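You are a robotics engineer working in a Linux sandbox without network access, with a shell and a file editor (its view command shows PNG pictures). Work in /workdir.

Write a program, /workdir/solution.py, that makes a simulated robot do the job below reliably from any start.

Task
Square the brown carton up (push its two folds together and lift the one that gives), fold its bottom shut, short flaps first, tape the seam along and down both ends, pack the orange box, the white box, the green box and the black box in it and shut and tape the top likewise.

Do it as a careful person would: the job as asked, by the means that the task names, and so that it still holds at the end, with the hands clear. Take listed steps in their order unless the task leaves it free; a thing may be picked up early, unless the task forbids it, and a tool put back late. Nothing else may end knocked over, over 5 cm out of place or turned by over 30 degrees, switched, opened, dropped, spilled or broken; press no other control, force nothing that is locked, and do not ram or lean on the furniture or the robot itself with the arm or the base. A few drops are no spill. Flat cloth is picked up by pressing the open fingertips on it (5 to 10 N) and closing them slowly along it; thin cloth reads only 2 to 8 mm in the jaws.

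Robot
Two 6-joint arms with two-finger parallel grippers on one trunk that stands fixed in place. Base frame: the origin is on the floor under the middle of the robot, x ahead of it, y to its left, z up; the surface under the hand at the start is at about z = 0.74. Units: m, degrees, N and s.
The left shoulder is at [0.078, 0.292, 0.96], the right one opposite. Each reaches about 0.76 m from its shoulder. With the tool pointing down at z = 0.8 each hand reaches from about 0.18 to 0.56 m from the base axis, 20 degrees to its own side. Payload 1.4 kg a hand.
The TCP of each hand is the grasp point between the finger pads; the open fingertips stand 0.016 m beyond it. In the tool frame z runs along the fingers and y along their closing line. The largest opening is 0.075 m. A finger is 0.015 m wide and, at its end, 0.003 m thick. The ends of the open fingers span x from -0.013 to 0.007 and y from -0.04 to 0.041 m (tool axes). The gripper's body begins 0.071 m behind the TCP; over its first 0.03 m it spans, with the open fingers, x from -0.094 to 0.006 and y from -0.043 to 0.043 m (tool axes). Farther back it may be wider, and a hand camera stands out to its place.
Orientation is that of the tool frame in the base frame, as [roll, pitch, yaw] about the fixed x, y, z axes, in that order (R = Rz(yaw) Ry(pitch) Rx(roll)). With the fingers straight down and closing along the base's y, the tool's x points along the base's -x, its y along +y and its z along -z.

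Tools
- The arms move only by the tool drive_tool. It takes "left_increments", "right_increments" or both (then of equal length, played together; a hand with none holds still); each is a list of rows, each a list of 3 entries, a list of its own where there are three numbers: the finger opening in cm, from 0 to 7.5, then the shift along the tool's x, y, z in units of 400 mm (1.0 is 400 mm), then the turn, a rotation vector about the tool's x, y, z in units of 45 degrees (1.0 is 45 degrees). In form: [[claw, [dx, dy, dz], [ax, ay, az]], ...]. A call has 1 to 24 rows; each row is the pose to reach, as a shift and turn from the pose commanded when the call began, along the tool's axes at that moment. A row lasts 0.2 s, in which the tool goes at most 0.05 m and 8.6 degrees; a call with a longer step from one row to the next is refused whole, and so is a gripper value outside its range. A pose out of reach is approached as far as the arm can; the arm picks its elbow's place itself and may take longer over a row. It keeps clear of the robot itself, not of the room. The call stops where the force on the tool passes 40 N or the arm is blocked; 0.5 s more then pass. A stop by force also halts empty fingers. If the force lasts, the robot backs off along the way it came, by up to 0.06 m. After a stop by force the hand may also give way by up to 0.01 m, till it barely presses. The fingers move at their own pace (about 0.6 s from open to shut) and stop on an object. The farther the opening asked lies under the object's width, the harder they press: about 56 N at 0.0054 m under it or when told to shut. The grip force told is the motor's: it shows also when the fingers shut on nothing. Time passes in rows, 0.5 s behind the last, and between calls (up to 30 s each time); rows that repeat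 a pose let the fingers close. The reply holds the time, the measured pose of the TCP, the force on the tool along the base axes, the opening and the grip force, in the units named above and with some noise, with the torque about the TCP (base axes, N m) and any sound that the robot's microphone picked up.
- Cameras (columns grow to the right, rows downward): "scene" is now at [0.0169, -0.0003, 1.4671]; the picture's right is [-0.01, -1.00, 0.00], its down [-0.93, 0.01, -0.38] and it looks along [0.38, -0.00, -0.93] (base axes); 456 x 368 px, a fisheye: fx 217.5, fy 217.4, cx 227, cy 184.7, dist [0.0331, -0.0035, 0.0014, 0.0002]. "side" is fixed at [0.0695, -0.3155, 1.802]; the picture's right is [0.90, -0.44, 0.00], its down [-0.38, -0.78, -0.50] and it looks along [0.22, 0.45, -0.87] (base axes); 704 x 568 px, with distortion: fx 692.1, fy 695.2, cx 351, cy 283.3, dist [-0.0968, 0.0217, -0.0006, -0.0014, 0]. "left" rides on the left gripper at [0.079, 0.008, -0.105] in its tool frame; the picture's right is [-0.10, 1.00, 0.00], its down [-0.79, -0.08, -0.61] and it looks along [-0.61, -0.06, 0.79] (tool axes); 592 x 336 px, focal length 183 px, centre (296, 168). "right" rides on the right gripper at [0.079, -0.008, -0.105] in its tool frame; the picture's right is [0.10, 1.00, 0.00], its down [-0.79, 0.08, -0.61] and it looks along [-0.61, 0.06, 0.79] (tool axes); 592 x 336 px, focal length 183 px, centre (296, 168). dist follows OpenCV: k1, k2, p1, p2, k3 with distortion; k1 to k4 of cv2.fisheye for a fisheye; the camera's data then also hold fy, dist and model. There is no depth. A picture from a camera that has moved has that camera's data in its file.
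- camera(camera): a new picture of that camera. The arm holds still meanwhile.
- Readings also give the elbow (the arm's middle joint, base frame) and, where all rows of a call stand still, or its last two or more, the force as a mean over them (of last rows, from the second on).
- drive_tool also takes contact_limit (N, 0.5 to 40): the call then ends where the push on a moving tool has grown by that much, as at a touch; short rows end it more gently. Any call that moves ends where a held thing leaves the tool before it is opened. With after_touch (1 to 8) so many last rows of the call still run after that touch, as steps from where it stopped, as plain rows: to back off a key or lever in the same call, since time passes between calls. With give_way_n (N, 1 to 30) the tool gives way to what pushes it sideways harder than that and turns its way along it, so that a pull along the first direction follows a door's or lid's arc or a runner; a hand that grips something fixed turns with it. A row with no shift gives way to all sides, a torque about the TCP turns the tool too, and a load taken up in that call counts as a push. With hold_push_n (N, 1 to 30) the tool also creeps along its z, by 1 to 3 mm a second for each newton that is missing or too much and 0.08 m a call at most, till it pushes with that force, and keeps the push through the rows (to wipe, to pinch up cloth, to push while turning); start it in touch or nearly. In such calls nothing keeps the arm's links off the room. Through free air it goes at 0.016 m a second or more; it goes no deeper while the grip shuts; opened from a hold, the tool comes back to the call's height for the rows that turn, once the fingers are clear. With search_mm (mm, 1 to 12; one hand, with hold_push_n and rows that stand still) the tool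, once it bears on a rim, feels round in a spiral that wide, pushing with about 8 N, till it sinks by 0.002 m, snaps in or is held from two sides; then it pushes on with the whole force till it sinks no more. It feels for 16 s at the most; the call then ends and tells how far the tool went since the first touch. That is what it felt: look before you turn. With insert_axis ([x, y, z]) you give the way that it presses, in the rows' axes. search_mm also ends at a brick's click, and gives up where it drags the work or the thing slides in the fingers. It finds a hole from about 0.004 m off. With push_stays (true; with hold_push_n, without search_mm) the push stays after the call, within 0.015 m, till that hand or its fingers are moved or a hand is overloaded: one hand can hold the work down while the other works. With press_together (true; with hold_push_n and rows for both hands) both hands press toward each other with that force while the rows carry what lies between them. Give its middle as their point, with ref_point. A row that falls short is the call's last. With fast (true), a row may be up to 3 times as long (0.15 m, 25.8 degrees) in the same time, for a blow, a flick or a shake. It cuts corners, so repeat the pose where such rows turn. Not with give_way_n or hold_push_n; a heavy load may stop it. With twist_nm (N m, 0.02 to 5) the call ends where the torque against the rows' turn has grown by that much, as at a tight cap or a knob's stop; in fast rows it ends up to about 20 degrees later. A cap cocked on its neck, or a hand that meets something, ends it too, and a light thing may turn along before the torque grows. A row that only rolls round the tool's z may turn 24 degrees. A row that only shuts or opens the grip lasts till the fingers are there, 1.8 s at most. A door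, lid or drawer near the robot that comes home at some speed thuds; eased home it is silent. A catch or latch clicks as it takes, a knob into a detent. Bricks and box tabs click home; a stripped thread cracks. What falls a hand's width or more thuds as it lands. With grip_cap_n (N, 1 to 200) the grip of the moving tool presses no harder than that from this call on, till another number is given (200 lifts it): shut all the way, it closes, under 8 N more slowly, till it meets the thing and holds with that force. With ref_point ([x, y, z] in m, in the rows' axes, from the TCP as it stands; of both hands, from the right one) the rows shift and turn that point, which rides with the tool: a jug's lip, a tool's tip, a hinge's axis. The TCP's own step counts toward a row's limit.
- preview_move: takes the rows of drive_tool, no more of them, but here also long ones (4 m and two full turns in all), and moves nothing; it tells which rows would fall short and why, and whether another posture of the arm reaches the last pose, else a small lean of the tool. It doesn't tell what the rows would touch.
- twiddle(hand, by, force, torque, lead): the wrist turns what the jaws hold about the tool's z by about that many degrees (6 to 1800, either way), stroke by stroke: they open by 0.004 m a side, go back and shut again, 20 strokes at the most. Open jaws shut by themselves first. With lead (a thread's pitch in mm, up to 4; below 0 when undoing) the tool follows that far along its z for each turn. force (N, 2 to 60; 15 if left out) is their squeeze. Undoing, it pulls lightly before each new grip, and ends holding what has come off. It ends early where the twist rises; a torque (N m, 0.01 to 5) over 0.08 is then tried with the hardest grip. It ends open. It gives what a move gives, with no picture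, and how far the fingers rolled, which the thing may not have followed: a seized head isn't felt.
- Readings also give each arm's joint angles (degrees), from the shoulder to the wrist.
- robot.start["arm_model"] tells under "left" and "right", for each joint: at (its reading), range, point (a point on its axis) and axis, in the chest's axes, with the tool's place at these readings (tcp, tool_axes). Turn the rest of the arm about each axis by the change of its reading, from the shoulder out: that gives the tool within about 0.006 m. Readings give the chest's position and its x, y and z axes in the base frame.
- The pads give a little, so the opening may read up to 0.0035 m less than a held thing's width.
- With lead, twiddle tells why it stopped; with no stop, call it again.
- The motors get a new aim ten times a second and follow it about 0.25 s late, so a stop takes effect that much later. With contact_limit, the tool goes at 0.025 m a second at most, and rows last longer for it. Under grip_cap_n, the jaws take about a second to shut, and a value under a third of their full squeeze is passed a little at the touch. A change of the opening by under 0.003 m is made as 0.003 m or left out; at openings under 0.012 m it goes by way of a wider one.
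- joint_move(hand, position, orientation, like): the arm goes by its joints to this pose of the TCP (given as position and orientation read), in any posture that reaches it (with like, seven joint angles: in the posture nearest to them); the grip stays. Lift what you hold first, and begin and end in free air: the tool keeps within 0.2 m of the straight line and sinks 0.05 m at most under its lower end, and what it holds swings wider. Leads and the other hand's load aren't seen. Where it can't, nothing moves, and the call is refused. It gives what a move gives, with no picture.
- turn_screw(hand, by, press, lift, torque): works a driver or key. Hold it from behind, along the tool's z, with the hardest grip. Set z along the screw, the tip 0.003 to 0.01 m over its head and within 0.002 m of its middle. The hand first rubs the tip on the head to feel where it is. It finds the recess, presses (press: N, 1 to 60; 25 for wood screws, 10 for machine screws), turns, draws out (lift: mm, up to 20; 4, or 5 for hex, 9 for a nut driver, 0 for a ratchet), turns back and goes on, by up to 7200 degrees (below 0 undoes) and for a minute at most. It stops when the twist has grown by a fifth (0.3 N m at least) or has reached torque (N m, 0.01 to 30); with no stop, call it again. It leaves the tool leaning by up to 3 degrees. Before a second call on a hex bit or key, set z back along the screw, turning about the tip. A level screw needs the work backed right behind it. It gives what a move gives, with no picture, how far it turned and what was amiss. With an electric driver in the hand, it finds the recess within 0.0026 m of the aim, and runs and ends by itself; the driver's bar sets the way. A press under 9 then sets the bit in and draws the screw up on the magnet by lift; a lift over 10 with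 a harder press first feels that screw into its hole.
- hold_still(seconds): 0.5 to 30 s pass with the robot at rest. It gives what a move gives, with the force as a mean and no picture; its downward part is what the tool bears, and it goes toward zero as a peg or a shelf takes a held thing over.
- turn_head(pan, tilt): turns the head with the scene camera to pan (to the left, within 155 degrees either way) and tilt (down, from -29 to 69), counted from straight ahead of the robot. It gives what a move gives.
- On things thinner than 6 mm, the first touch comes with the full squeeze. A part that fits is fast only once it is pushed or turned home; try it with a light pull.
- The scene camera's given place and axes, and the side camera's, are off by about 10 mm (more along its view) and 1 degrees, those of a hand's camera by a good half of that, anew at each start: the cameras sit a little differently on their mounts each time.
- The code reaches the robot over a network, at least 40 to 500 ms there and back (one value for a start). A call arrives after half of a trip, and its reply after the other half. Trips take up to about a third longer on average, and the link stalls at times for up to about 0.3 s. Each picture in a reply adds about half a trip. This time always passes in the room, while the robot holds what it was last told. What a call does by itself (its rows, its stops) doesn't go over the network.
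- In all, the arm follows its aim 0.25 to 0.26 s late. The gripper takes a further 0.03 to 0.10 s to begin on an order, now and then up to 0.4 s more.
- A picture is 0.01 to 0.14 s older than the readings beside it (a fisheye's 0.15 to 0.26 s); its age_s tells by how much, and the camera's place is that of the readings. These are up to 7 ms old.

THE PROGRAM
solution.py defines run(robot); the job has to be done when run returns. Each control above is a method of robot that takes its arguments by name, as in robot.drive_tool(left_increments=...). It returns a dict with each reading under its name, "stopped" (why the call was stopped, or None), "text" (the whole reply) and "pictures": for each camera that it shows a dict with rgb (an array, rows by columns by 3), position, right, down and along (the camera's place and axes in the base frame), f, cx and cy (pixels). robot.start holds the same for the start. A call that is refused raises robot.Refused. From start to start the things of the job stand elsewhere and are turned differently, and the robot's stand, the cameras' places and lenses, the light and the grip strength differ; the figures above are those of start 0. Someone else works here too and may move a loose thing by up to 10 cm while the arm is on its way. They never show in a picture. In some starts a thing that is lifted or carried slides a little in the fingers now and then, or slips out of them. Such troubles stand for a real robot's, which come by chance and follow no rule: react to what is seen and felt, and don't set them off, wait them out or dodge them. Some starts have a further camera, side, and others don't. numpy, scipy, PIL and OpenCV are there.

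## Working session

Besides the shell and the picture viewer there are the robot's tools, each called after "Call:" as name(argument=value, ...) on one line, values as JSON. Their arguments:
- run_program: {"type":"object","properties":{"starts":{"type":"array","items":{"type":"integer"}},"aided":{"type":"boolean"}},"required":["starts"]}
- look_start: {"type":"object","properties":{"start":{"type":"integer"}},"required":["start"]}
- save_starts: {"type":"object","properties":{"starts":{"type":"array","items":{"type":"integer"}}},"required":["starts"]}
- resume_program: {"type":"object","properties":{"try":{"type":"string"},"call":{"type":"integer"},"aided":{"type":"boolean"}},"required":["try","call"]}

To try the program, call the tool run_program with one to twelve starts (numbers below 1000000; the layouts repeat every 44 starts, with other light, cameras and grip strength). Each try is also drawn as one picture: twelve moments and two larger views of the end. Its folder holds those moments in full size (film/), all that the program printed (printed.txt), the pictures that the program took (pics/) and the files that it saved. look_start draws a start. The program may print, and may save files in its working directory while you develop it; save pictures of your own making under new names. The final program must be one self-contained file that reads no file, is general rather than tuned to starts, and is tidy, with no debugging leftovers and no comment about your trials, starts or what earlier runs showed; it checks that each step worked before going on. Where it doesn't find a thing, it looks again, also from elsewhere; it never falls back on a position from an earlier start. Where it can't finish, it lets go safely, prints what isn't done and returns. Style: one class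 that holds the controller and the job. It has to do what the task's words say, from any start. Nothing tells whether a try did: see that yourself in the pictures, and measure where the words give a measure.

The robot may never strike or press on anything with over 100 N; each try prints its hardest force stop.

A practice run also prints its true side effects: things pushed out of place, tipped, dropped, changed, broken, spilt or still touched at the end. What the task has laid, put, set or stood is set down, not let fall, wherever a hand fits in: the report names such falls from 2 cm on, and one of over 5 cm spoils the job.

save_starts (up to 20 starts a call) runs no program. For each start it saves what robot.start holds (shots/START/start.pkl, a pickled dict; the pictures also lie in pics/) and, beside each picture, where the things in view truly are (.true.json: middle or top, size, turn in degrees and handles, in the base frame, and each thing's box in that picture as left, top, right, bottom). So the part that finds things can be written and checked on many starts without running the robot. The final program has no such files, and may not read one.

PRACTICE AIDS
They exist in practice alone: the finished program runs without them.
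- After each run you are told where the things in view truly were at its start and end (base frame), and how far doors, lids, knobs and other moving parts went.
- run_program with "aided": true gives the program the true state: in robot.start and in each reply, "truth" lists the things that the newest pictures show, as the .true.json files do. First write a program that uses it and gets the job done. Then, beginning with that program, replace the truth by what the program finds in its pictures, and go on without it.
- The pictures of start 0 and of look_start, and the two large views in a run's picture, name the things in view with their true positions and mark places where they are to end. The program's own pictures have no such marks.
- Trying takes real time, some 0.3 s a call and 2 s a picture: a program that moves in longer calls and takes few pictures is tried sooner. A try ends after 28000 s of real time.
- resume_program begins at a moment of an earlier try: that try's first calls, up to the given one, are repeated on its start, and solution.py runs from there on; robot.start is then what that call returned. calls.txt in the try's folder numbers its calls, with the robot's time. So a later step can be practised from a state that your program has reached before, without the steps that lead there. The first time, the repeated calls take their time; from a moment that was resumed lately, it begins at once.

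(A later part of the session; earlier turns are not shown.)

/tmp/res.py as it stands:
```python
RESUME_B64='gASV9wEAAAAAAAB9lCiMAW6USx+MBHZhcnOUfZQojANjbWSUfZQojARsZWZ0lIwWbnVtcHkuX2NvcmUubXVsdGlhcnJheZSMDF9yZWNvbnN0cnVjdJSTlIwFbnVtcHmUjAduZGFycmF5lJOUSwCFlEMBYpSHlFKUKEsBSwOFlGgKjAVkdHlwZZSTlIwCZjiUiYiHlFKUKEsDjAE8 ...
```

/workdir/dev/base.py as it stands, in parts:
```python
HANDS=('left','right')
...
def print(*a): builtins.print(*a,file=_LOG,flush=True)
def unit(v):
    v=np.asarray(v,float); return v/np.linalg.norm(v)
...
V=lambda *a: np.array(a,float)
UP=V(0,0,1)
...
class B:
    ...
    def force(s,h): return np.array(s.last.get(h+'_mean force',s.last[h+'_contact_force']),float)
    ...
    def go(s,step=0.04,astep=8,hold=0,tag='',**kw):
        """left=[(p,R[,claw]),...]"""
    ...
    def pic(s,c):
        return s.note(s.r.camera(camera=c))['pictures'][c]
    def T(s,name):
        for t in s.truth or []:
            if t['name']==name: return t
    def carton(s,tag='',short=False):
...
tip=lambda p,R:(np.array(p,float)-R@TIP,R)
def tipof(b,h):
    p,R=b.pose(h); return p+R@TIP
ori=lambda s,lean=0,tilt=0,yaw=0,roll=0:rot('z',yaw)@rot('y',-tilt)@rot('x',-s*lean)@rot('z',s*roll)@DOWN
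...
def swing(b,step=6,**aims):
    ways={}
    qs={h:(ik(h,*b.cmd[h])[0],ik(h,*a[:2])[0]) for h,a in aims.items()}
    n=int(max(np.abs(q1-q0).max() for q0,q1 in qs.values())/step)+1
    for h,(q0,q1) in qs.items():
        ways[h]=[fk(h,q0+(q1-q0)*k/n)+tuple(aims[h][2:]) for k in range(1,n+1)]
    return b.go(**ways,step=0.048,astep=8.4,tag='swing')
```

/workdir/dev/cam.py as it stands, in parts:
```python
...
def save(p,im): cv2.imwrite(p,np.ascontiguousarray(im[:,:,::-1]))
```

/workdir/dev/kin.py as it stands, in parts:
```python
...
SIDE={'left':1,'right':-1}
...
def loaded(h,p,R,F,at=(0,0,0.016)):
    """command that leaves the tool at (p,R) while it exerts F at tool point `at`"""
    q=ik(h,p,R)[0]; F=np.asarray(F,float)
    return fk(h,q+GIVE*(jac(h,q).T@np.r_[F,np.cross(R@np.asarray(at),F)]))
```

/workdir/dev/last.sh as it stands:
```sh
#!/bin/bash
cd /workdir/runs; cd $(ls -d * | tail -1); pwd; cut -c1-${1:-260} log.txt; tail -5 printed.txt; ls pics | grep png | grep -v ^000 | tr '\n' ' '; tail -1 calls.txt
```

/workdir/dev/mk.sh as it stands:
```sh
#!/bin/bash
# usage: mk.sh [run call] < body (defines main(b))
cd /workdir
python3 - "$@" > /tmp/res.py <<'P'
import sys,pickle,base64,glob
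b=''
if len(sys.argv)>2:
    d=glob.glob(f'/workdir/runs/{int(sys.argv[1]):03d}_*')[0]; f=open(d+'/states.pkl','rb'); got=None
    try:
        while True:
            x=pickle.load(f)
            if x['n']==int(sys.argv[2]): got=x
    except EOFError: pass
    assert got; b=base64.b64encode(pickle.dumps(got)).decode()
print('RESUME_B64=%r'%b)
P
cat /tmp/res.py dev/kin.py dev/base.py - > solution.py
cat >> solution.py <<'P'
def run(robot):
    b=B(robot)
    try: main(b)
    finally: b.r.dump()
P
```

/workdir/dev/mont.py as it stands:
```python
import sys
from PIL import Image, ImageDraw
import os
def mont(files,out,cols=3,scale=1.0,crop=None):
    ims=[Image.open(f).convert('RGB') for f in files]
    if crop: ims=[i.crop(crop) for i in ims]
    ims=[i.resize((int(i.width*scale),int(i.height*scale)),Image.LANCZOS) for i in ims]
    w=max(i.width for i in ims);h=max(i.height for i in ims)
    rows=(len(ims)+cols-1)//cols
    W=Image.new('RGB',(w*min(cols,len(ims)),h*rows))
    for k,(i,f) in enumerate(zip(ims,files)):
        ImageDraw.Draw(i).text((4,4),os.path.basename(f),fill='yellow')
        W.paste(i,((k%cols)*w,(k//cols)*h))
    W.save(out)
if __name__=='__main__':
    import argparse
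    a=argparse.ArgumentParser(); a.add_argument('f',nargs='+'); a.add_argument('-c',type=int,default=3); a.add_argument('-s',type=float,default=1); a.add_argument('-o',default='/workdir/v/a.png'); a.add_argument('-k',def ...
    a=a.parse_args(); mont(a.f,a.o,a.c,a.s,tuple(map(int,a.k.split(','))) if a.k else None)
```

Call:
resume_program(try="020_start26", call=31, aided=true)

```text
start 26: the program ran to its end; ended at 69 s after 8 calls; force stops 0; side effects: none; picture: runs/021_start26/film.png
truly, at the start (base frame, m): orange box middle [0.62, -0.148, 0.757], turned 109.0 degrees; brown carton inside top [0.333, 0.078, 0.808], turned -89.0 degrees; white box middle [0.574, 0.067, 0.757], turned -93.0 degrees; green box middle [0.615, 0.157, 0.757], turned -96.0 degrees; black box middle [0.54, 0.18, 0.757], turned -93.0 degrees; brown carton back bottom flap middle [0.295, -0.052, 0.75], turned to 0.0 degrees (shut 90.0, open 0.0); brown carton back wall middle [0.374, -0.051, 0.75], turned to 178.0 degrees (shut 90.0, open 0.0); brown carton front bottom flap middle [0.294, 0.078, 0.742], turned to 0.0 degrees (shut 90.0, open 0.0); brown carton left bottom flap middle [0.298, 0.108, 0.748], turned to 0.0 degrees (shut 90.0, open 0.0); red tape gun middle [0.409, 0.329, 0.769], turned 10.0 degrees; brown carton back top flap middle [0.453, -0.051, 0.75], turned to 0.0 degrees (shut 90.0, open 0.0); brown carton left wall middle [0.373, 0.109, 0.748], turned to 2.0 degrees (shut 90.0, open 0.0); brown carton left top flap middle [0.447, 0.109, 0.748], turned to 0.0 degrees (shut 90.0, open 0.0); brown carton front top flap middle [0.452, 0.079, 0.742], turned to 0.0 degrees (shut 90.0, open 0.0); white guide roller middle [0.405,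 0.485, 0.762], turned -90.0 degrees; roll hub middle [0.29, 0.505, 0.756], turned -90.0 degrees
truly, at the end (base frame, m): brown carton middle [0.366, -0.003, 0.742], turned -91.0 degrees; orange box middle [0.62, -0.148, 0.757], turned 109.0 degrees; brown carton inside top [0.326, -0.003, 0.808], turned -91.0 degrees; white box middle [0.574, 0.067, 0.757], turned -93.0 degrees; green box middle [0.615, 0.157, 0.757], turned -96.0 degrees; black box middle [0.54, 0.18, 0.757], turned -93.0 degrees; brown carton right wall middle [0.364, -0.106, 0.808], turned to 84.9 degrees (shut 90.0, open 0.0); brown carton right bottom flap middle [0.289, -0.105, 0.808], turned to 0.0 degrees (shut 90.0, open 0.0); brown carton right top flap middle [0.439, -0.107, 0.808], turned to 0.0 degrees (shut 90.0, open 0.0); brown carton back wall middle [0.365, -0.015, 0.875], turned to 95.1 degrees (shut 90.0, open 0.0); brown carton back bottom flap middle [0.287, -0.013, 0.875], turned to 0.0 degrees (shut 90.0, open 0.0); brown carton back top flap middle [0.444, -0.016, 0.875], turned to -0.6 degrees (shut 90.0, open 0.0); brown carton front bottom flap middle [0.287, -0.002, 0.742], turned to 0.2 degrees (shut 90.0, open 0.0); brown carton front top flap middle [0.444, -0.005, 0.742], turned to 0.1 degrees (shut 90.0, open 0.0); brown carton left wall middle [0.367, 0.088, 0.809], turned to 84.9 degrees (shut 90.0, open 0.0); red tape gun middle [0.409, 0.329, 0.769], turned 10.0 degrees
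truly, parts that move: brown carton back bottom flap turns from 90 (shut) to 0 (open) degrees: 0 at the start, 0 to 0 on the way, 0 at the end; brown carton back wall turns from 90 (shut) to 0 (open) degrees: 178 at the start, 45 to 178 on the way, 95.1 at the end; brown carton front bottom flap turns from 90 (shut) to 0 (open) degrees: 0 at the start, 0 to 0.2 on the way, 0.2 at the end; brown carton left bottom flap turns from 90 (shut) to 0 (open) degrees: 0 at the start, 0 to 0 on the way, -0 at the end; brown carton back top flap turns from 90 (shut) to 0 (open) degrees: 0 at the start, -0.6 to 0 on the way, -0.6 at the end; brown carton left wall turns from 90 (shut) to 0 (open) degrees: 2 at the start, 2 to 135.1 on the way, 84.9 at the end; brown carton left top flap turns from 90 (shut) to 0 (open) degrees: 0 at the start, 0 to 6.2 on the way, 1.1 at the end; brown carton front top flap turns from 90 (shut) to 0 (open) degrees: 0 at the start, 0 to 0.1 on the way, 0.1 at the end
```

```bash
cd /workdir; dev/last.sh 330
```

```text
/workdir/runs/021_start26
32 35    tips [0.3622 0.0936 0.7388] [ 0.3621 -0.1985  0.8146] [-0.1  4.4  0.7] [ 0.7 -6.1  0.1]
  TRUE 35 left wall=34[0.364, 0.044, 0.782] right wall=34[0.367, -0.148, 0.778] back wall=146[0.366, -0.106, 0.818]
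33 90    tips [0.3625 0.0967 0.7377] [ 0.3608 -0.0813  0.8717] [-1.   3.2  1.7] [-1.9 -0.8  9.8]
  TRUE 90 left wall=94[0.363, 0.105, 0.812] right wall=94[0.366, -0.089, 0.809] back wall=86[0.365, 0.012, 0.877]
34 110    tips [0.3649 0.0993 0.7377] [ 0.3587 -0.0408  0.8608] [ 2.4 12.   3.2] [-1.5 -4.1 12. ]
  TRUE 110 left wall=117[0.366, 0.12, 0.811] right wall=117[0.364, -0.073, 0.803] back wall=63[0.365, 0.051, 0.868]
36 110    tips [0.3675 0.2306 0.9276] [ 0.3621 -0.0377  0.8593] [ 0.7 -0.4 -0.8] [0.2 2.  8.3]
  TRUE 110 right wall=117[0.364, -0.071, 0.802] back wall=63[0.367, 0.056, 0.861] left wall=117[0.368, 0.123, 0.801]
37 142    tips [0.3616 0.2328 0.9284] [ 0.3601 -0.0206  0.8143] [-0.1 -0.1 -0.8] [  2.7 -14.4  29.1]
  TRUE 142 right wall=135[0.365, -0.054, 0.791] back wall=45[0.367, 0.088, 0.837] left wall=135[0.368, 0.139, 0.788]
38 rel    tips [0.3618 0.2329 0.9286] [ 0.3644 -0.13    0.8301] [ 0.8 -0.1 -1.7] [ 1.7  0.9 -0.6]
  TRUE rel right wall=85[0.364, -0.106, 0.808] back wall=95[0.365, -0.015, 0.875] left wall=85[0.367, 0.088, 0.809]
  TRUE  [0.366, -0.003, 0.742] yaw -91.0 tilt 0; back B=0; back T=-1; back wall=95[0.365, -0.015, 0.875]; front B=0; front T=0; inside[0.326, -0.003, 0.808] yaw -91.0 tilt None; left wall=85[0.367, 0.088, 0.809]; right B=0; right T=0; right wall=85[0.364, -0.106, 0.808]
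054_side.png 39 69.1 s camera
```

```bash
cd /workdir
dev/mk.sh 21 37 <<'E'
def main(b):
    x=0.362; yl=0.095; yr=-0.225; zl=0.7385; zr=0.7435
    RR=ori(-1,25)
    b.verbose=False
    b.r.hold_still(seconds=20)
    b.go(right=[tip([x,yr+0.128-0.097*np.cos(np.radians(a)),0.7405+0.097*np.sin(np.radians(a))],RR) for a in range(135,69,-13)],step=0.01,hold=1)
    b.pic('side'); b.carton(short=True)
    b.verbose=True
    b.go(right=tip([x,-0.17,0.92],RR))
    c=V(0.366,-0.009,0.808); gam=37; op=5.5
    def grip(c,a,half,F=0): return {h:loaded(h,*tip(c+V(0,s*half,0),ori(s,gam,a,0,90)),[0,-s*F,0])+(op,) for h,s in SIDE.items()}
    swing(b,**grip(c+V(-0.02,0,0.08),30,0.16))
    b.go(**grip(c,45,0.115),hold=1); b.pic('side'); b.pic('left')
    b.go(**grip(c,45,0.097,6),step=0.006,hold=2); b.pic('side'); b.carton(short=True)
    def seq(l): return {h:[g[h] for g in l] for h in HANDS}
    b.go(**seq([grip(V(c[0],0,z),a,0.097,6) for a,z in [(45,0.83),(30,0.86),(15,0.88),(0,0.885)]]),step=0.02,astep=5,hold=1); b.pic('side'); b.carton()
    b.go(**seq([grip(V(c[0],0,z),a,0.097,6) for a,z in [(-20,0.885),(-45,0.865)]]),step=0.02,astep=5,hold=1); b.pic('side'); b.carton()
    b.go(**grip(V(c[0],0,0.848),-45,0.097,6),step=0.005,hold=1); b.carton()
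    b.go(**grip(V(c[0],0,0.85),-45,0.125),step=0.01,hold=1); b.pic('side'); b.carton()
E
```

```text
(no output)
```

Call:
resume_program(try="021_start26", call=37, aided=true)

```text
start 26: the program ran to its end; ended at 112 s after 17 calls; force stops 0; side effects: ct carton back is still touched; picture: runs/022_start26/film.png
truly, at the start (base frame, m): orange box middle [0.62, -0.148, 0.757], turned 109.0 degrees; brown carton inside top [0.333, 0.078, 0.808], turned -89.0 degrees; white box middle [0.574, 0.067, 0.757], turned -93.0 degrees; green box middle [0.615, 0.157, 0.757], turned -96.0 degrees; black box middle [0.54, 0.18, 0.757], turned -93.0 degrees; brown carton back bottom flap middle [0.295, -0.052, 0.75], turned to 0.0 degrees (shut 90.0, open 0.0); brown carton back wall middle [0.374, -0.051, 0.75], turned to 178.0 degrees (shut 90.0, open 0.0); brown carton front bottom flap middle [0.294, 0.078, 0.742], turned to 0.0 degrees (shut 90.0, open 0.0); brown carton left bottom flap middle [0.298, 0.108, 0.748], turned to 0.0 degrees (shut 90.0, open 0.0); red tape gun middle [0.409, 0.329, 0.769], turned 10.0 degrees; brown carton back top flap middle [0.453, -0.051, 0.75], turned to 0.0 degrees (shut 90.0, open 0.0); brown carton left wall middle [0.373, 0.109, 0.748], turned to 2.0 degrees (shut 90.0, open 0.0); brown carton left top flap middle [0.447, 0.109, 0.748], turned to 0.0 degrees (shut 90.0, open 0.0); brown carton front top flap middle [0.452, 0.079, 0.742], turned to 0.0 degrees (shut 90.0, open 0.0); white guide roller middle [0.405, 0.485, 0.762], turned -90.0 degrees; roll hub middle [0.29, 0.505, 0.756], turned -90.0 degrees
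truly, at the end (base frame, m): brown carton middle [0.382, 0.041, 0.742], turned -80.0 degrees; orange box middle [0.62, -0.148, 0.757], turned 109.0 degrees; brown carton inside top [0.343, 0.035, 0.809], turned -80.0 degrees; white box middle [0.574, 0.067, 0.757], turned -93.0 degrees; green box middle [0.615, 0.157, 0.757], turned -96.0 degrees; black box middle [0.54, 0.18, 0.757], turned -93.0 degrees; brown carton right wall middle [0.4, -0.064, 0.808], turned to 80.9 degrees (shut 90.0, open 0.0); brown carton back wall middle [0.386, 0.021, 0.874], turned to 99.1 degrees (shut 90.0, open 0.0); brown carton right bottom flap middle [0.326, -0.077, 0.808], turned to 0.4 degrees (shut 90.0, open 0.0); brown carton left wall middle [0.368, 0.127, 0.808], turned to 80.9 degrees (shut 90.0, open 0.0); brown carton back top flap middle [0.463, 0.035, 0.874], turned to -0.6 degrees (shut 90.0, open 0.0); brown carton left top flap middle [0.442, 0.139, 0.808], turned to 1.0 degrees (shut 90.0, open 0.0); brown carton right top flap middle [0.474, -0.052, 0.807], turned to 0.0 degrees (shut 90.0, open 0.0); brown carton back bottom flap middle [0.308, 0.008, 0.874], turned to 0.0 degrees (shut 90.0, open 0.0); brown carton left bottom flap middle [0.294, 0.114, 0.808], turned to -0.0 degrees (shut 90.0, open 0.0); brown carton front top flap middle [0.46, 0.054, 0.742], turned to 0.7 degrees (shut 90.0, open 0.0)
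truly, parts that move: brown carton back bottom flap turns from 90 (shut) to 0 (open) degrees: 0 at the start, 0 to 0 on the way, 0 at the end; brown carton back wall turns from 90 (shut) to 0 (open) degrees: 178 at the start, 45 to 178 on the way, 99.1 at the end; brown carton front bottom flap turns from 90 (shut) to 0 (open) degrees: 0 at the start, 0 to 0.2 on the way, 0.2 at the end; brown carton left bottom flap turns from 90 (shut) to 0 (open) degrees: 0 at the start, 0 to 0 on the way, -0 at the end; brown carton back top flap turns from 90 (shut) to 0 (open) degrees: 0 at the start, -0.6 to 0 on the way, -0.6 at the end; brown carton left wall turns from 90 (shut) to 0 (open) degrees: 2 at the start, 2 to 135.1 on the way, 80.9 at the end; brown carton left top flap turns from 90 (shut) to 0 (open) degrees: 0 at the start, 0 to 6.2 on the way, 1 at the end; brown carton front top flap turns from 90 (shut) to 0 (open) degrees: 0 at the start, 0 to 0.7 on the way, 0.7 at the end
```

```bash
cd /workdir; dev/last.sh 330; python3 dev/mont.py $(ls runs/022*/pics/*side.png | tail -5) $(ls runs/022*/pics/*left.png | tail -1) -c 3 -s 0.7
```

```text
/workdir/runs/022_start26
  TRUE  right wall=92[0.363, -0.093, 0.809] back wall=88[0.365, 0.007, 0.875] left wall=92[0.367, 0.101, 0.809]
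#41  r [ 0.3655 -0.1753  0.9299] err [ 5.5  1.5 -4.6] [-0.2 -1.2 -0.7] F [ 0.2  0.1 -0.5] w 0.0 39.2  
#42 swing l [0.336  0.1607 0.8944] err [-3.   1.7 -5.7] [ 1.2  0.6 -0.5] F [ 1.6  0.5 -0.2] w 0.0546 0.0  
#42 swing r [ 0.3358 -0.178   0.8954] err [-3.2 -1.  -4.7] [-1.2  0.8  0.7] F [ 1.  -0.8  1.1] w 0.0552 0.0  
#43  l [0.3519 0.1119 0.8134] err [-4.2 -2.1 -4.5] [ 0.2  1.2 -0.7] F [-0.2  0.6  2.3] w 0.0546 0.0  
#43  r [ 0.3514 -0.1323  0.8144] err [-4.7 -0.3 -3.5] [-0.1  1.2  0.9] F [0.7 0.  2.3] w 0.0552 0.1  
#46  l [0.3508 0.0892 0.8215] err [ 0.3  1.8 -4.6] [0.9 0.4 0.4] F [-0.7  1.4  0.5] w 0.0546 0.1  
#46  r [ 0.3502 -0.1088  0.8214] err [ 0.  -3.1 -4.1] [-1.1  0.9 -0.9] F [-0. -2.  1.] w 0.0552 0.1  
  TRUE  left wall=59[0.367, 0.081, 0.807] right wall=59[0.4, -0.1, 0.866] back wall=121[0.386, -0.023, 0.902]
#48  l [0.3671 0.0973 0.9073] err [ 1.   0.7 -1. ] [ 0.7 -1.  -0.1] F [-2.3 -0.3  0.5] w 0.0546 0.0  
#48  r [ 0.3688 -0.0978  0.9066] err [ 2.7 -1.2 -1.7] [-0.5 -0.8 -0. ] F [-2.7  0.1 -0.3] w 0.0552 0.0  
  TRUE  [0.382, 0.041, 0.742] yaw -80.0 tilt 0; back B=0; back T=-1; back wall=105[0.388, 0.008, 0.871]; front B=0; inside[0.343, 0.034, 0.808] yaw -80.0 tilt None; left B=-0; left T=1; left wall=75[0.369, 0.12, 0.807]; right B=0; right T=0; right wall=75[0.401, -0.071, 0.806]
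#50  l [0.3868 0.0918 0.8975] err [ 5.4 -4.9 16.4] [-3.8 -0.3  2.2] F [ 0.9  3.4 11. ] w 0.0541 0.1  
#50  r [ 0.3846 -0.0953  0.8941] err [ 3.2  1.4 13. ] [ 2.7 -0.1 -1.5] F [-1.  -9.4 11.8] w 0.0544 0.0  
  TRUE  [0.382, 0.041, 0.742] yaw -80.0 tilt 0; back B=0; back T=-1; back wall=106[0.388, 0.005, 0.87]; front T=1; inside[0.343, 0.034, 0.808] yaw -80.0 tilt None; left B=-0; left T=1; left wall=74[0.369, 0.118, 0.807]; right B=0; right T=0; right wall=74[0.401, -0.072, 0.806]
#52  l [0.3886 0.0899 0.8952] err [ 7.2 -6.8 31.1] [-6.6  1.2  3.9] F [ 3.6  8.5 19.5] w 0.0536 0.1  
#52  r [ 0.3845 -0.097   0.8894] err [ 3.1 -0.3 25.3] [ 5.4 -0.6 -1.5] F [ -5.8 -22.8  26.5] w 0.0529 0.2  
  TRUE  [0.382, 0.041, 0.742] yaw -80.0 tilt 0; back B=0; back T=-1; back wall=107[0.389, 0.003, 0.869]; front T=1; inside[0.343, 0.034, 0.808] yaw -80.0 tilt None; left B=-0; left T=1; left wall=73[0.369, 0.117, 0.806]; right B=0; right T=0; right wall=73[0.402, -0.073, 0.805]
#53  l [0.3871 0.1135 0.9002] err [ 11.2 -19.5  40.3] [-10.2   1.9   6.5] F [ 2.2 -2.3 17.8] w 0.0536 0.1  
#53  r [ 0.3766 -0.1323  0.8612] err [0.7 0.7 1.3] [ 0.7  0.  -0.4] F [ 0.6 -0.3  0.1] w 0.0552 0.0  
  TRUE  [0.382, 0.041, 0.742] yaw -80.0 tilt 0; back B=0; back T=-1; back wall=99[0.386, 0.021, 0.874]; front T=1; inside[0.343, 0.035, 0.809] yaw -80.0 tilt None; left B=-0; left T=1; left wall=81[0.368, 0.127, 0.808]; right B=0; right T=0; right wall=81[0.4, -0.064, 0.808]
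057_side.png 063_side.png 064_left.png 066_side.png 069_side.png 071_side.png 075_side.png 54 112.0 s camera
```

View /workdir/v/a.png

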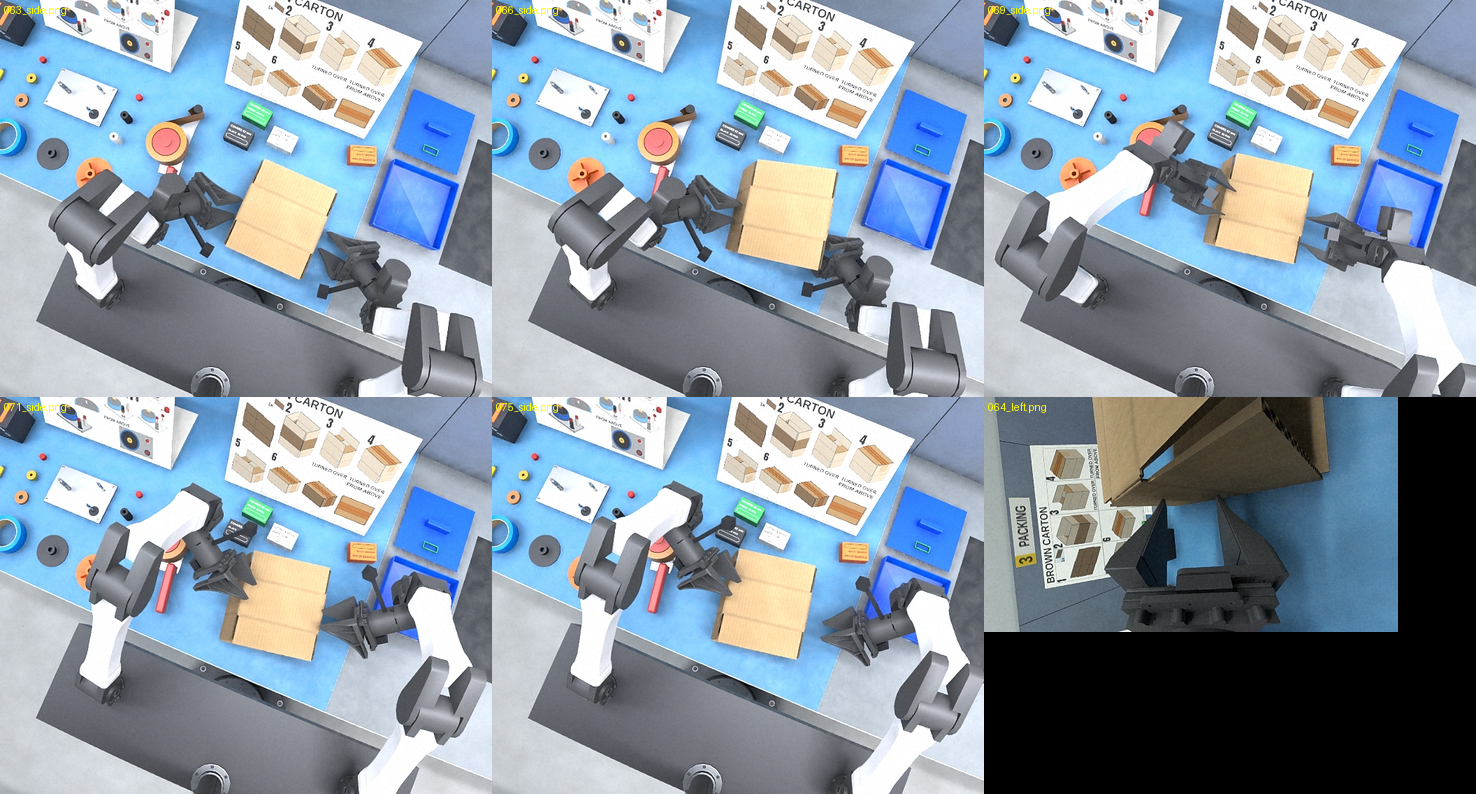

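```bash
cd /workdir
dev/mk.sh 22 45 <<'E'
def main(b):
    c=V(0.366,0.0,0.808); gam=37; op=5.5
    b.verbose=False
    def grip(c,a,half,F=0): return {h:loaded(h,*tip(c+V(0,s*half,0),ori(s,gam,a,0,90)),[0,-s*F,0])+(op,) for h,s in SIDE.items()}
    b.pic('side')
    for half,F in [(0.11,0),(0.104,0),(0.1,0),(0.097,0),(0.097,1),(0.097,2),(0.097,3),(0.097,4),(0.097,6)]:
        b.go(**grip(c,45,half,F),step=0.004,hold=1); print(b.r.n,half,F,'   tips',tipof(b,'left'),tipof(b,'right'),b.force('left'),b.force('right')); b.carton(short=True)
        if F in (1,3): b.pic('right'); b.pic('side')
E
```

```text
(no output)
```

Call:
resume_program(try="022_start26", call=45, aided=true)

```text
start 26: the program ran to its end; ended at 112 s after 14 calls; force stops 0; side effects: ct carton right is still touched; ct carton left is still touched; picture: runs/023_start26/film.png
truly, at the start (base frame, m): orange box middle [0.62, -0.148, 0.757], turned 109.0 degrees; brown carton inside top [0.333, 0.078, 0.808], turned -89.0 degrees; white box middle [0.574, 0.067, 0.757], turned -93.0 degrees; green box middle [0.615, 0.157, 0.757], turned -96.0 degrees; black box middle [0.54, 0.18, 0.757], turned -93.0 degrees; brown carton back bottom flap middle [0.295, -0.052, 0.75], turned to 0.0 degrees (shut 90.0, open 0.0); brown carton back wall middle [0.374, -0.051, 0.75], turned to 178.0 degrees (shut 90.0, open 0.0); brown carton front bottom flap middle [0.294, 0.078, 0.742], turned to 0.0 degrees (shut 90.0, open 0.0); brown carton left bottom flap middle [0.298, 0.108, 0.748], turned to 0.0 degrees (shut 90.0, open 0.0); red tape gun middle [0.409, 0.329, 0.769], turned 10.0 degrees; brown carton back top flap middle [0.453, -0.051, 0.75], turned to 0.0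 degrees (shut 90.0, open 0.0); brown carton left wall middle [0.373, 0.109, 0.748], turned to 2.0 degrees (shut 90.0, open 0.0); brown carton left top flap middle [0.447, 0.109, 0.748], turned to 0.0 degrees (shut 90.0, open 0.0); brown carton front top flap middle [0.452, 0.079, 0.742], turned to 0.0 degrees (shut 90.0, open 0.0); white guide roller middle [0.405, 0.485, 0.762], turned -90.0 degrees; roll hub middle [0.29, 0.505, 0.756], turned -90.0 degrees
truly, at the end (base frame, m): brown carton middle [0.38, 0.012, 0.769], turned -80.0 degrees; orange box middle [0.62, -0.148, 0.757], turned 109.0 degrees; white box middle [0.574, 0.067, 0.757], turned -93.0 degrees; green box middle [0.615, 0.157, 0.757], turned -96.0 degrees; black box middle [0.54, 0.18, 0.757], turned -93.0 degrees; brown carton left wall middle [0.367, 0.091, 0.807], turned to 61.2 degrees (shut 90.0, open 0.0); brown carton right bottom flap middle [0.324, -0.105, 0.861], turned to 0.0 degrees (shut 90.0, open 0.0); brown carton left bottom flap middle [0.293, 0.078, 0.807], turned to -0.0 degrees (shut 90.0, open 0.0); brown carton right wall middle [0.398, -0.092, 0.862], turned to 61.2 degrees (shut 90.0, open 0.0); brown carton left top flap middle [0.441, 0.103, 0.807], turned to 1.0 degrees (shut 90.0, open 0.0); brown carton front bottom flap middle [0.302, -0.001, 0.769], turned to 0.2 degrees (shut 90.0, open 0.0); brown carton back bottom flap middle [0.307, -0.027, 0.9], turned to 0.0 degrees (shut 90.0, open 0.0); brown carton right top flap middle [0.472, -0.079, 0.861], turned to 0.0 degrees (shut 90.0, open 0.0); brown carton back wall middle [0.384, -0.013, 0.9], turned to 118.8 degrees (shut 90.0, open 0.0); brown carton front top flap middle [0.458, 0.026, 0.769], turned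 to 0.1 degrees (shut 90.0, open 0.0); brown carton back top flap middle [0.462, 0.0, 0.9], turned to -0.6 degrees (shut 90.0, open 0.0)
truly, parts that move: brown carton back bottom flap turns from 90 (shut) to 0 (open) degrees: 0 at the start, 0 to 0 on the way, 0 at the end; brown carton back wall turns from 90 (shut) to 0 (open) degrees: 178 at the start, 45 to 178 on the way, 118.8 at the end; brown carton front bottom flap turns from 90 (shut) to 0 (open) degrees: 0 at the start, 0 to 0.2 on the way, 0.2 at the end; brown carton left bottom flap turns from 90 (shut) to 0 (open) degrees: 0 at the start, 0 to 0 on the way, -0 at the end; brown carton back top flap turns from 90 (shut) to 0 (open) degrees: 0 at the start, -0.6 to 0 on the way, -0.6 at the end; brown carton left wall turns from 90 (shut) to 0 (open) degrees: 2 at the start, 2 to 135.1 on the way, 61.2 at the end; brown carton left top flap turns from 90 (shut) to 0 (open) degrees: 0 at the start, 0 to 1 on the way, 1 at the end; brown carton front top flap turns from 90 (shut) to 0 (open) degrees: 0 at the start, 0 to 0.1 on the way, 0.1 at the end
```

```bash
cd /workdir; dev/last.sh 200
```

```text
/workdir/runs/023_start26
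47 0.11 0    tips [0.3672 0.1094 0.8058] [ 0.3627 -0.1101  0.8068] [ 0.5 -0.9 -2.1] [ 0.1 -1.   2.3]
  TRUE  right wall=88[0.363, -0.098, 0.809] left wall=88[0.368, 0.096, 0.809] back wall=92[0.365, -0.003, 0.875]
48 0.104 0    tips [0.3653 0.1036 0.8072] [ 0.3631 -0.1045  0.8065] [-1.1  0.6 -2.8] [-1.1  0.3  2.3]
  TRUE  right wall=88[0.363, -0.097, 0.809] left wall=88[0.368, 0.096, 0.809] back wall=92[0.365, -0.002, 0.875]
49 0.1 0    tips [0.3667 0.102  0.8056] [ 0.3652 -0.1033  0.8038] [ 0.3  3.1 -0.8] [ 0.  -3.3  1. ]
  TRUE  right wall=87[0.366, -0.097, 0.809] left wall=87[0.366, 0.097, 0.809] back wall=93[0.366, -0.003, 0.875]
50 0.097 0    tips [0.3679 0.1007 0.8052] [ 0.3678 -0.1026  0.8031] [ 1.   4.2 -0.6] [ 0.1 -4.9  1.7]
  TRUE  left wall=84[0.365, 0.096, 0.809] right wall=84[0.377, -0.097, 0.808] back wall=96[0.371, -0.007, 0.875]
51 0.097 1    tips [0.3688 0.1005 0.8062] [ 0.3672 -0.1023  0.8017] [-0.1  3.8 -1.8] [ 0.8 -4.4  2.2]
  TRUE  left wall=84[0.365, 0.096, 0.809] right wall=84[0.379, -0.097, 0.808] back wall=96[0.373, -0.007, 0.875]
54 0.097 2    tips [0.3686 0.1004 0.8061] [ 0.3672 -0.1022  0.8019] [0.8 4.1 1.3] [ 1.3 -4.6  0. ]
  TRUE  left wall=83[0.365, 0.096, 0.808] right wall=83[0.38, -0.097, 0.808] back wall=97[0.373, -0.008, 0.875]
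55 0.097 3    tips [0.3647 0.0963 0.8081] [ 0.3654 -0.0976  0.8052] [-0.4  1.3  2.2] [-0.2 -1.5 -0.1]
  TRUE  left wall=69[0.366, 0.094, 0.808] right wall=69[0.391, -0.095, 0.842] back wall=111[0.38, -0.012, 0.891]
58 0.097 4    tips [0.3631 0.0939 0.8096] [ 0.3636 -0.0955  0.8078] [-1.2  1.1  0.2] [-0.4 -0.5 -0.8]
  TRUE  left wall=65[0.366, 0.092, 0.808] right wall=65[0.394, -0.094, 0.852] back wall=115[0.382, -0.013, 0.895]
59 0.097 6    tips [0.3618 0.0906 0.8131] [ 0.3614 -0.0929  0.8105] [ 1.   1.2 -1.3] [-1.  -2.   0.5]
  TRUE  left wall=61[0.367, 0.091, 0.807] right wall=61[0.398, -0.092, 0.862] back wall=119[0.384, -0.013, 0.9]
066_left.png 067_side.png 074_right.png 075_side.png 079_right.png 080_side.png 59 112.0 s drive_tool
```

```bash
cd /workdir; cd runs/023*/pics; python3 ../../../dev/mont.py 074_right.png 079_right.png -c 2 -s 1.2 -o /workdir/v/b.png; python3 ../../../dev/mont.py 075_side.png 080_side.png -c 2 -s 1.8 -k 200,190,595,480; python3 -c "
from PIL import Image
a=Image.open('/workdir/v/a.png');b=Image.open('/workdir/v/b.png');c=Image.new('RGB',(max(a.width,b.width),a.height+b.height));c.paste(a,(0,0));c.paste(b,(0,a.height));c.save('/workdir/v/a.png')"
```

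```text
(no output)
```

View /workdir/v/a.png

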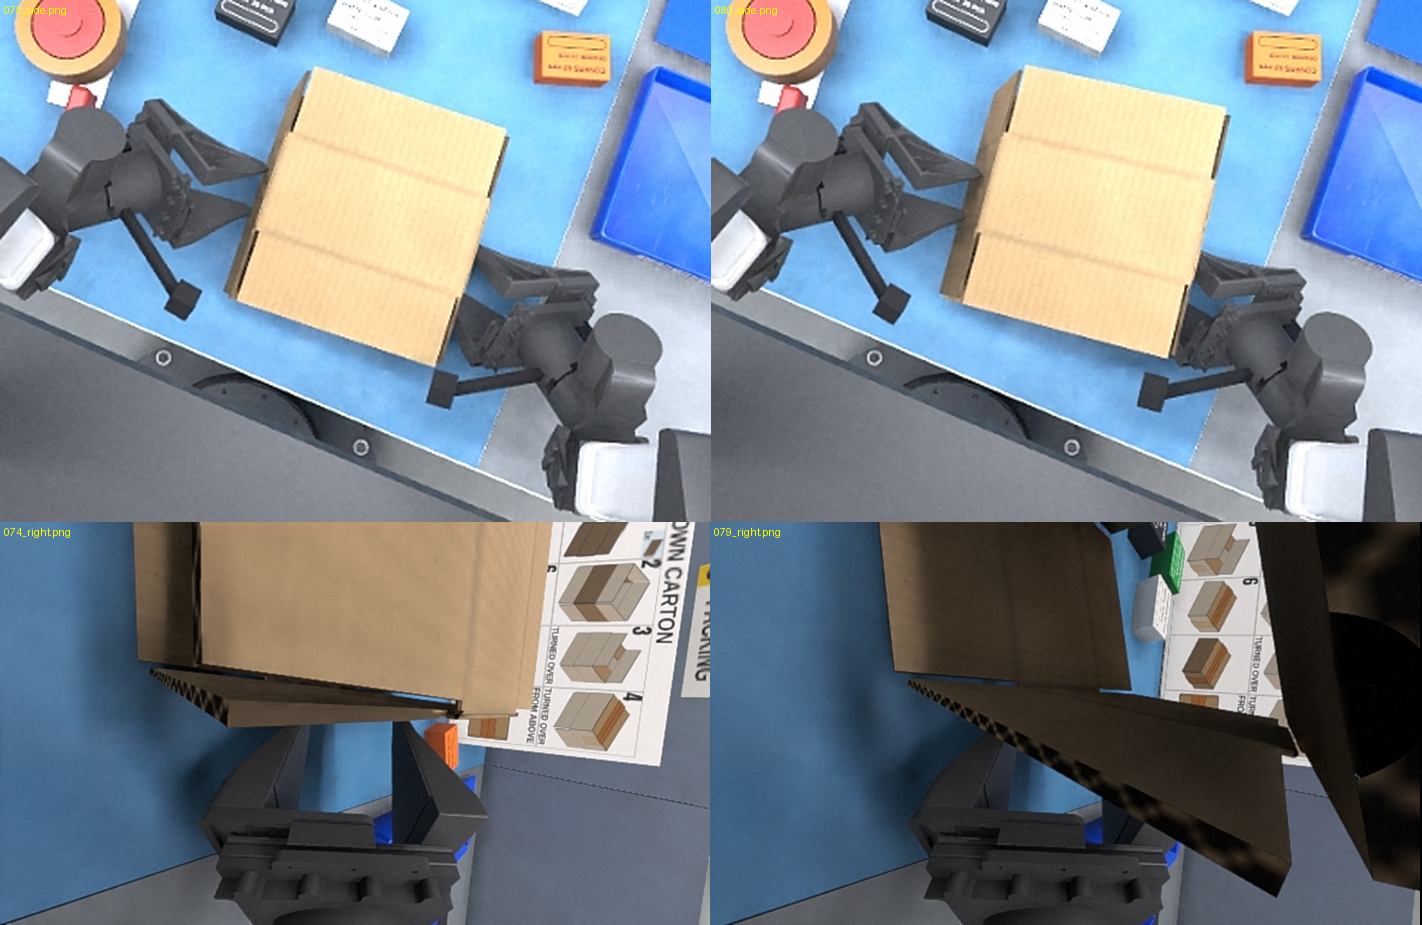

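```bash
cd /workdir
dev/mk.sh 22 41 <<'E'
def main(b):
    b.verbose=False
    b.pic('side')
    def st(): return b.T('brown carton left wall'),b.T('brown carton right wall')
    for gam,roll,op,tilt in [(40,0,0,0),(65,0,0,0),(60,90,0,0),(60,-90,5,0),(60,90,5,0)]:
        print('=====',gam,roll,op)
        b.pic('side'); l,r=st(); l=V(*l['centre']); r=V(*r['centre']); u=unit(l-r); c=(l+r)/2; c[2]=0.815
        def grip(c,half,F=0): return {h:loaded(h,*tip(c+s*half*u,ori(s,gam,tilt,0,roll)),-s*F*u)+(op,) for h,s in SIDE.items()}
        b.go(**{h:(b.cmd[h][0]+UP*0.03,b.cmd[h][1]) for h in HANDS})
        swing(b,**grip(c+UP*0.07,0.15)); b.go(**grip(c,0.115),hold=1)
        for half,F,dz in [(0.102,0,0),(0.101,2,0),(0.1,4,0),(0.1,4,0.015),(0.1,4,0.0151),(0.1,4,0)]:
            b.go(**grip(c+UP*dz,half,F),step=0.004,hold=2); l,r=st()
            print(b.r.n,F,dz,tipof(b,'left'),tipof(b,'right'),b.force('left')[1],b.force('right')[1],l['now'],l['centre'],r['centre'])
            if abs(l['now']-90)>12: break
        b.go(**grip(c,0.125),step=0.005,hold=1)
E
```

```text
(no output)
```

Call:
resume_program(try="022_start26", call=41, aided=true)

```text
start 26: the program ran to its end; ended at 192 s after 58 calls; force stops 0; side effects: none; picture: runs/024_start26/film.png
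truly, at the start (base frame, m): orange box middle [0.62, -0.148, 0.757], turned 109.0 degrees; brown carton inside top [0.333, 0.078, 0.808], turned -89.0 degrees; white box middle [0.574, 0.067, 0.757], turned -93.0 degrees; green box middle [0.615, 0.157, 0.757], turned -96.0 degrees; black box middle [0.54, 0.18, 0.757], turned -93.0 degrees; brown carton back bottom flap middle [0.295, -0.052, 0.75], turned to 0.0 degrees (shut 90.0, open 0.0); brown carton back wall middle [0.374, -0.051, 0.75], turned to 178.0 degrees (shut 90.0, open 0.0); brown carton front bottom flap middle [0.294, 0.078, 0.742], turned to 0.0 degrees (shut 90.0, open 0.0); brown carton left bottom flap middle [0.298, 0.108, 0.748], turned to 0.0 degrees (shut 90.0, open 0.0); red tape gun middle [0.409, 0.329, 0.769], turned 10.0 degrees; brown carton back top flap middle [0.453, -0.051, 0.75], turned to 0.0 degrees (shut 90.0, open 0.0); brown carton left wall middle [0.373, 0.109, 0.748], turned to 2.0 degrees (shut 90.0, open 0.0); brown carton left top flap middle [0.447, 0.109, 0.748], turned to 0.0 degrees (shut 90.0, open 0.0); brown carton front top flap middle [0.452, 0.079, 0.742], turned to 0.0 degrees (shut 90.0, open 0.0); white guide roller middle [0.405, 0.485, 0.762], turned -90.0 degrees; roll hub middle [0.29, 0.505, 0.756], turned -90.0 degrees
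truly, at the end (base frame, m): brown carton middle [0.366, 0.008, 0.742], turned -90.0 degrees; orange box middle [0.62, -0.148, 0.757], turned 109.0 degrees; white box middle [0.574, 0.067, 0.757], turned -93.0 degrees; green box middle [0.615, 0.157, 0.757], turned -96.0 degrees; black box middle [0.54, 0.18, 0.757], turned -93.0 degrees; brown carton right wall middle [0.366, -0.092, 0.809], turned to 87.0 degrees (shut 90.0, open 0.0); brown carton left wall middle [0.366, 0.101, 0.809], turned to 87.0 degrees (shut 90.0, open 0.0); brown carton right top flap middle [0.441, -0.093, 0.808], turned to 0.0 degrees (shut 90.0, open 0.0); brown carton left bottom flap middle [0.292, 0.101, 0.809], turned to -0.0 degrees (shut 90.0, open 0.0); brown carton left top flap middle [0.441, 0.101, 0.809], turned to 1.0 degrees (shut 90.0, open 0.0); brown carton right bottom flap middle [0.291, -0.092, 0.808], turned to 0.0 degrees (shut 90.0, open 0.0); brown carton back wall middle [0.366, 0.001, 0.875], turned to 93.0 degrees (shut 90.0, open 0.0); brown carton back top flap middle [0.445, 0.001, 0.876], turned to -0.6 degrees (shut 90.0, open 0.0); brown carton back bottom flap middle [0.287, 0.001, 0.875], turned to 0.0 degrees (shut 90.0, open 0.0); brown carton front bottom flap middle [0.287, 0.008, 0.742], turned to 0.2 degrees (shut 90.0, open 0.0); red tape gun middle [0.409, 0.329, 0.769], turned 10.0 degrees
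truly, parts that move: brown carton back bottom flap turns from 90 (shut) to 0 (open) degrees: 0 at the start, 0 to 0 on the way, 0 at the end; brown carton back wall turns from 90 (shut) to 0 (open) degrees: 178 at the start, 45 to 178 on the way, 93 at the end; brown carton front bottom flap turns from 90 (shut) to 0 (open) degrees: 0 at the start, 0 to 0.2 on the way, 0.2 at the end; brown carton left bottom flap turns from 90 (shut) to 0 (open) degrees: 0 at the start, 0 to 0 on the way, -0 at the end; brown carton back top flap turns from 90 (shut) to 0 (open) degrees: 0 at the start, -0.6 to 0 on the way, -0.6 at the end; brown carton left wall turns from 90 (shut) to 0 (open) degrees: 2 at the start, 2 to 135.1 on the way, 87 at the end; brown carton left top flap turns from 90 (shut) to 0 (open) degrees: 0 at the start, 0 to 1 on the way, 1 at the end; brown carton front top flap turns from 90 (shut) to 0 (open) degrees: 0 at the start, 0 to 0.1 on the way, 0.1 at the end
```

```bash
cd /workdir; dev/last.sh 200
```

```text
/workdir/runs/024_start26
===== 40 0 0
47 0 0 [0.366  0.1057 0.816 ] [ 0.3613 -0.0982  0.8151] 0.16 -0.61 92.1 [0.367, 0.101, 0.809] [0.363, -0.093, 0.809]
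48 2 0 [0.3672 0.1031 0.8164] [ 0.3634 -0.0944  0.8161] 0.6 -0.39 92.1 [0.367, 0.101, 0.809] [0.363, -0.093, 0.809]
49 4 0 [0.3664 0.0999 0.8183] [ 0.363  -0.0918  0.8174] 0.9 -0.9 91.3 [0.367, 0.1, 0.809] [0.363, -0.094, 0.809]
50 4 0.015 [0.3685 0.0995 0.8312] [ 0.3641 -0.0918  0.8304] 1.77 -1.59 88.8 [0.37, 0.101, 0.819] [0.365, -0.093, 0.819]
51 4 0.0151 [0.3685 0.0994 0.8313] [ 0.3642 -0.0918  0.8307] 1.72 -1.41 88.8 [0.369, 0.101, 0.818] [0.365, -0.093, 0.818]
52 4 0 [0.3671 0.0994 0.8201] [ 0.3622 -0.0919  0.8193] 2.43 -2.19 88.4 [0.367, 0.1, 0.809] [0.363, -0.093, 0.809]
===== 65 0 0
58 0 0 [0.3662 0.1057 0.8126] [ 0.3618 -0.0993  0.8139] 0.83 -0.51 88.4 [0.367, 0.1, 0.809] [0.363, -0.093, 0.809]
59 2 0 [0.3658 0.1038 0.8126] [ 0.3615 -0.0974  0.814 ] 1.01 -0.31 88.4 [0.367, 0.1, 0.809] [0.363, -0.093, 0.809]
60 4 0 [0.3659 0.1013 0.8148] [ 0.3614 -0.0947  0.8154] 0.93 -0.6 88.4 [0.367, 0.1, 0.809] [0.363, -0.093, 0.809]
61 4 0.015 [0.3672 0.1013 0.8309] [ 0.3632 -0.0945  0.8291] 0.17 -0.18 88.4 [0.367, 0.1, 0.809] [0.363, -0.093, 0.809]
62 4 0.0151 [0.3672 0.1013 0.8309] [ 0.363  -0.0945  0.8292] 0.4 -0.41 88.4 [0.367, 0.1, 0.809] [0.363, -0.093, 0.809]
63 4 0 [0.367  0.1011 0.8188] [ 0.3629 -0.0947  0.8177] 0.41 -0.46 88.4 [0.367, 0.1, 0.809] [0.363, -0.093, 0.809]
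===== 60 90 0
69 0 0 [0.3654 0.1054 0.817 ] [ 0.3612 -0.099   0.8164] 0.18 -0.49 88.4 [0.367, 0.1, 0.809] [0.363, -0.093, 0.809]
70 2 0 [0.365  0.1034 0.817 ] [ 0.3614 -0.0972  0.8163] 0.57 -0.63 88.4 [0.367, 0.1, 0.809] [0.363, -0.093, 0.809]
71 4 0 [0.3656 0.1017 0.8175] [ 0.3611 -0.095   0.8163] 0.74 -1.21 88.5 [0.367, 0.1, 0.809] [0.363, -0.093, 0.809]
72 4 0.015 [0.3673 0.1011 0.8314] [ 0.3627 -0.0953  0.8303] 3.06 -2.78 88.0 [0.367, 0.101, 0.809] [0.364, -0.093, 0.809]
73 4 0.0151 [0.3669 0.1012 0.8319] [ 0.3628 -0.0953  0.8304] 2.9 -2.85 88.0 [0.367, 0.101, 0.809] [0.364, -0.093, 0.809]
74 4 0 [0.3655 0.1013 0.8182] [ 0.362  -0.0953  0.8171] 2.32 -3.0 87.8 [0.367, 0.1, 0.809] [0.364, -0.093, 0.809]
===== 60 -90 5
81 0 0 [0.3662 0.1046 0.816 ] [ 0.3616 -0.0966  0.8158] 0.51 -0.35 87.8 [0.367, 0.1, 0.809] [0.364, -0.093, 0.809]
82 2 0 [0.367  0.1034 0.8168] [ 0.3617 -0.0947  0.8164] 0.1 -0.78 88.0 [0.367, 0.101, 0.809] [0.364, -0.093, 0.809]
83 4 0 [0.3669 0.1018 0.8167] [ 0.3615 -0.0942  0.8166] 2.15 -2.53 87.9 [0.367, 0.101, 0.809] [0.364, -0.093, 0.809]
84 4 0.015 [0.3691 0.1011 0.8308] [ 0.3643 -0.0939  0.8305] 3.13 -4.36 87.7 [0.367, 0.101, 0.809] [0.364, -0.093, 0.809]
85 4 0.0151 [0.3691 0.1011 0.8319] [ 0.3643 -0.0939  0.8306] 3.82 -4.08 87.7 [0.367, 0.101, 0.809] [0.364, -0.093, 0.809]
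86 4 0 [0.3675 0.1005 0.8186] [ 0.3629 -0.0943  0.8168] 3.63 -3.02 87.1 [0.367, 0.1, 0.809] [0.364, -0.093, 0.809]
===== 60 90 5
93 0 0 [0.3657 0.1053 0.8131] [ 0.3626 -0.0988  0.8127] 0.68 -0.96 87.0 [0.367, 0.1, 0.809] [0.364, -0.093, 0.809]
94 2 0 [0.3661 0.1046 0.8138] [ 0.3629 -0.0969  0.813 ] 0.47 -0.42 87.0 [0.367, 0.1, 0.809] [0.364, -0.093, 0.809]
95 4 0 [0.3655 0.1022 0.8156] [ 0.3633 -0.095   0.8143] 1.14 -1.55 87.4 [0.367, 0.101, 0.809] [0.365, -0.093, 0.809]
96 4 0.015 [0.3677 0.1023 0.8298] [ 0.364  -0.095   0.8289] 1.38 -2.16 87.3 [0.366, 0.102, 0.809] [0.366, -0.092, 0.809]
97 4 0.0151 [0.3676 0.1023 0.8298] [ 0.3638 -0.0952  0.8288] 1.36 -1.16 87.3 [0.366, 0.102, 0.809] [0.366, -0.092, 0.809]
98 4 0 [0.3663 0.1023 0.8174] [ 0.3637 -0.0945  0.8163] 1.73 -2.76 87.0 [0.366, 0.101, 0.809] [0.366, -0.092, 0.809]
061_side.png 062_side.png 076_side.png 090_side.png 103_side.png 117_side.png 99 191.8 s drive_tool
```

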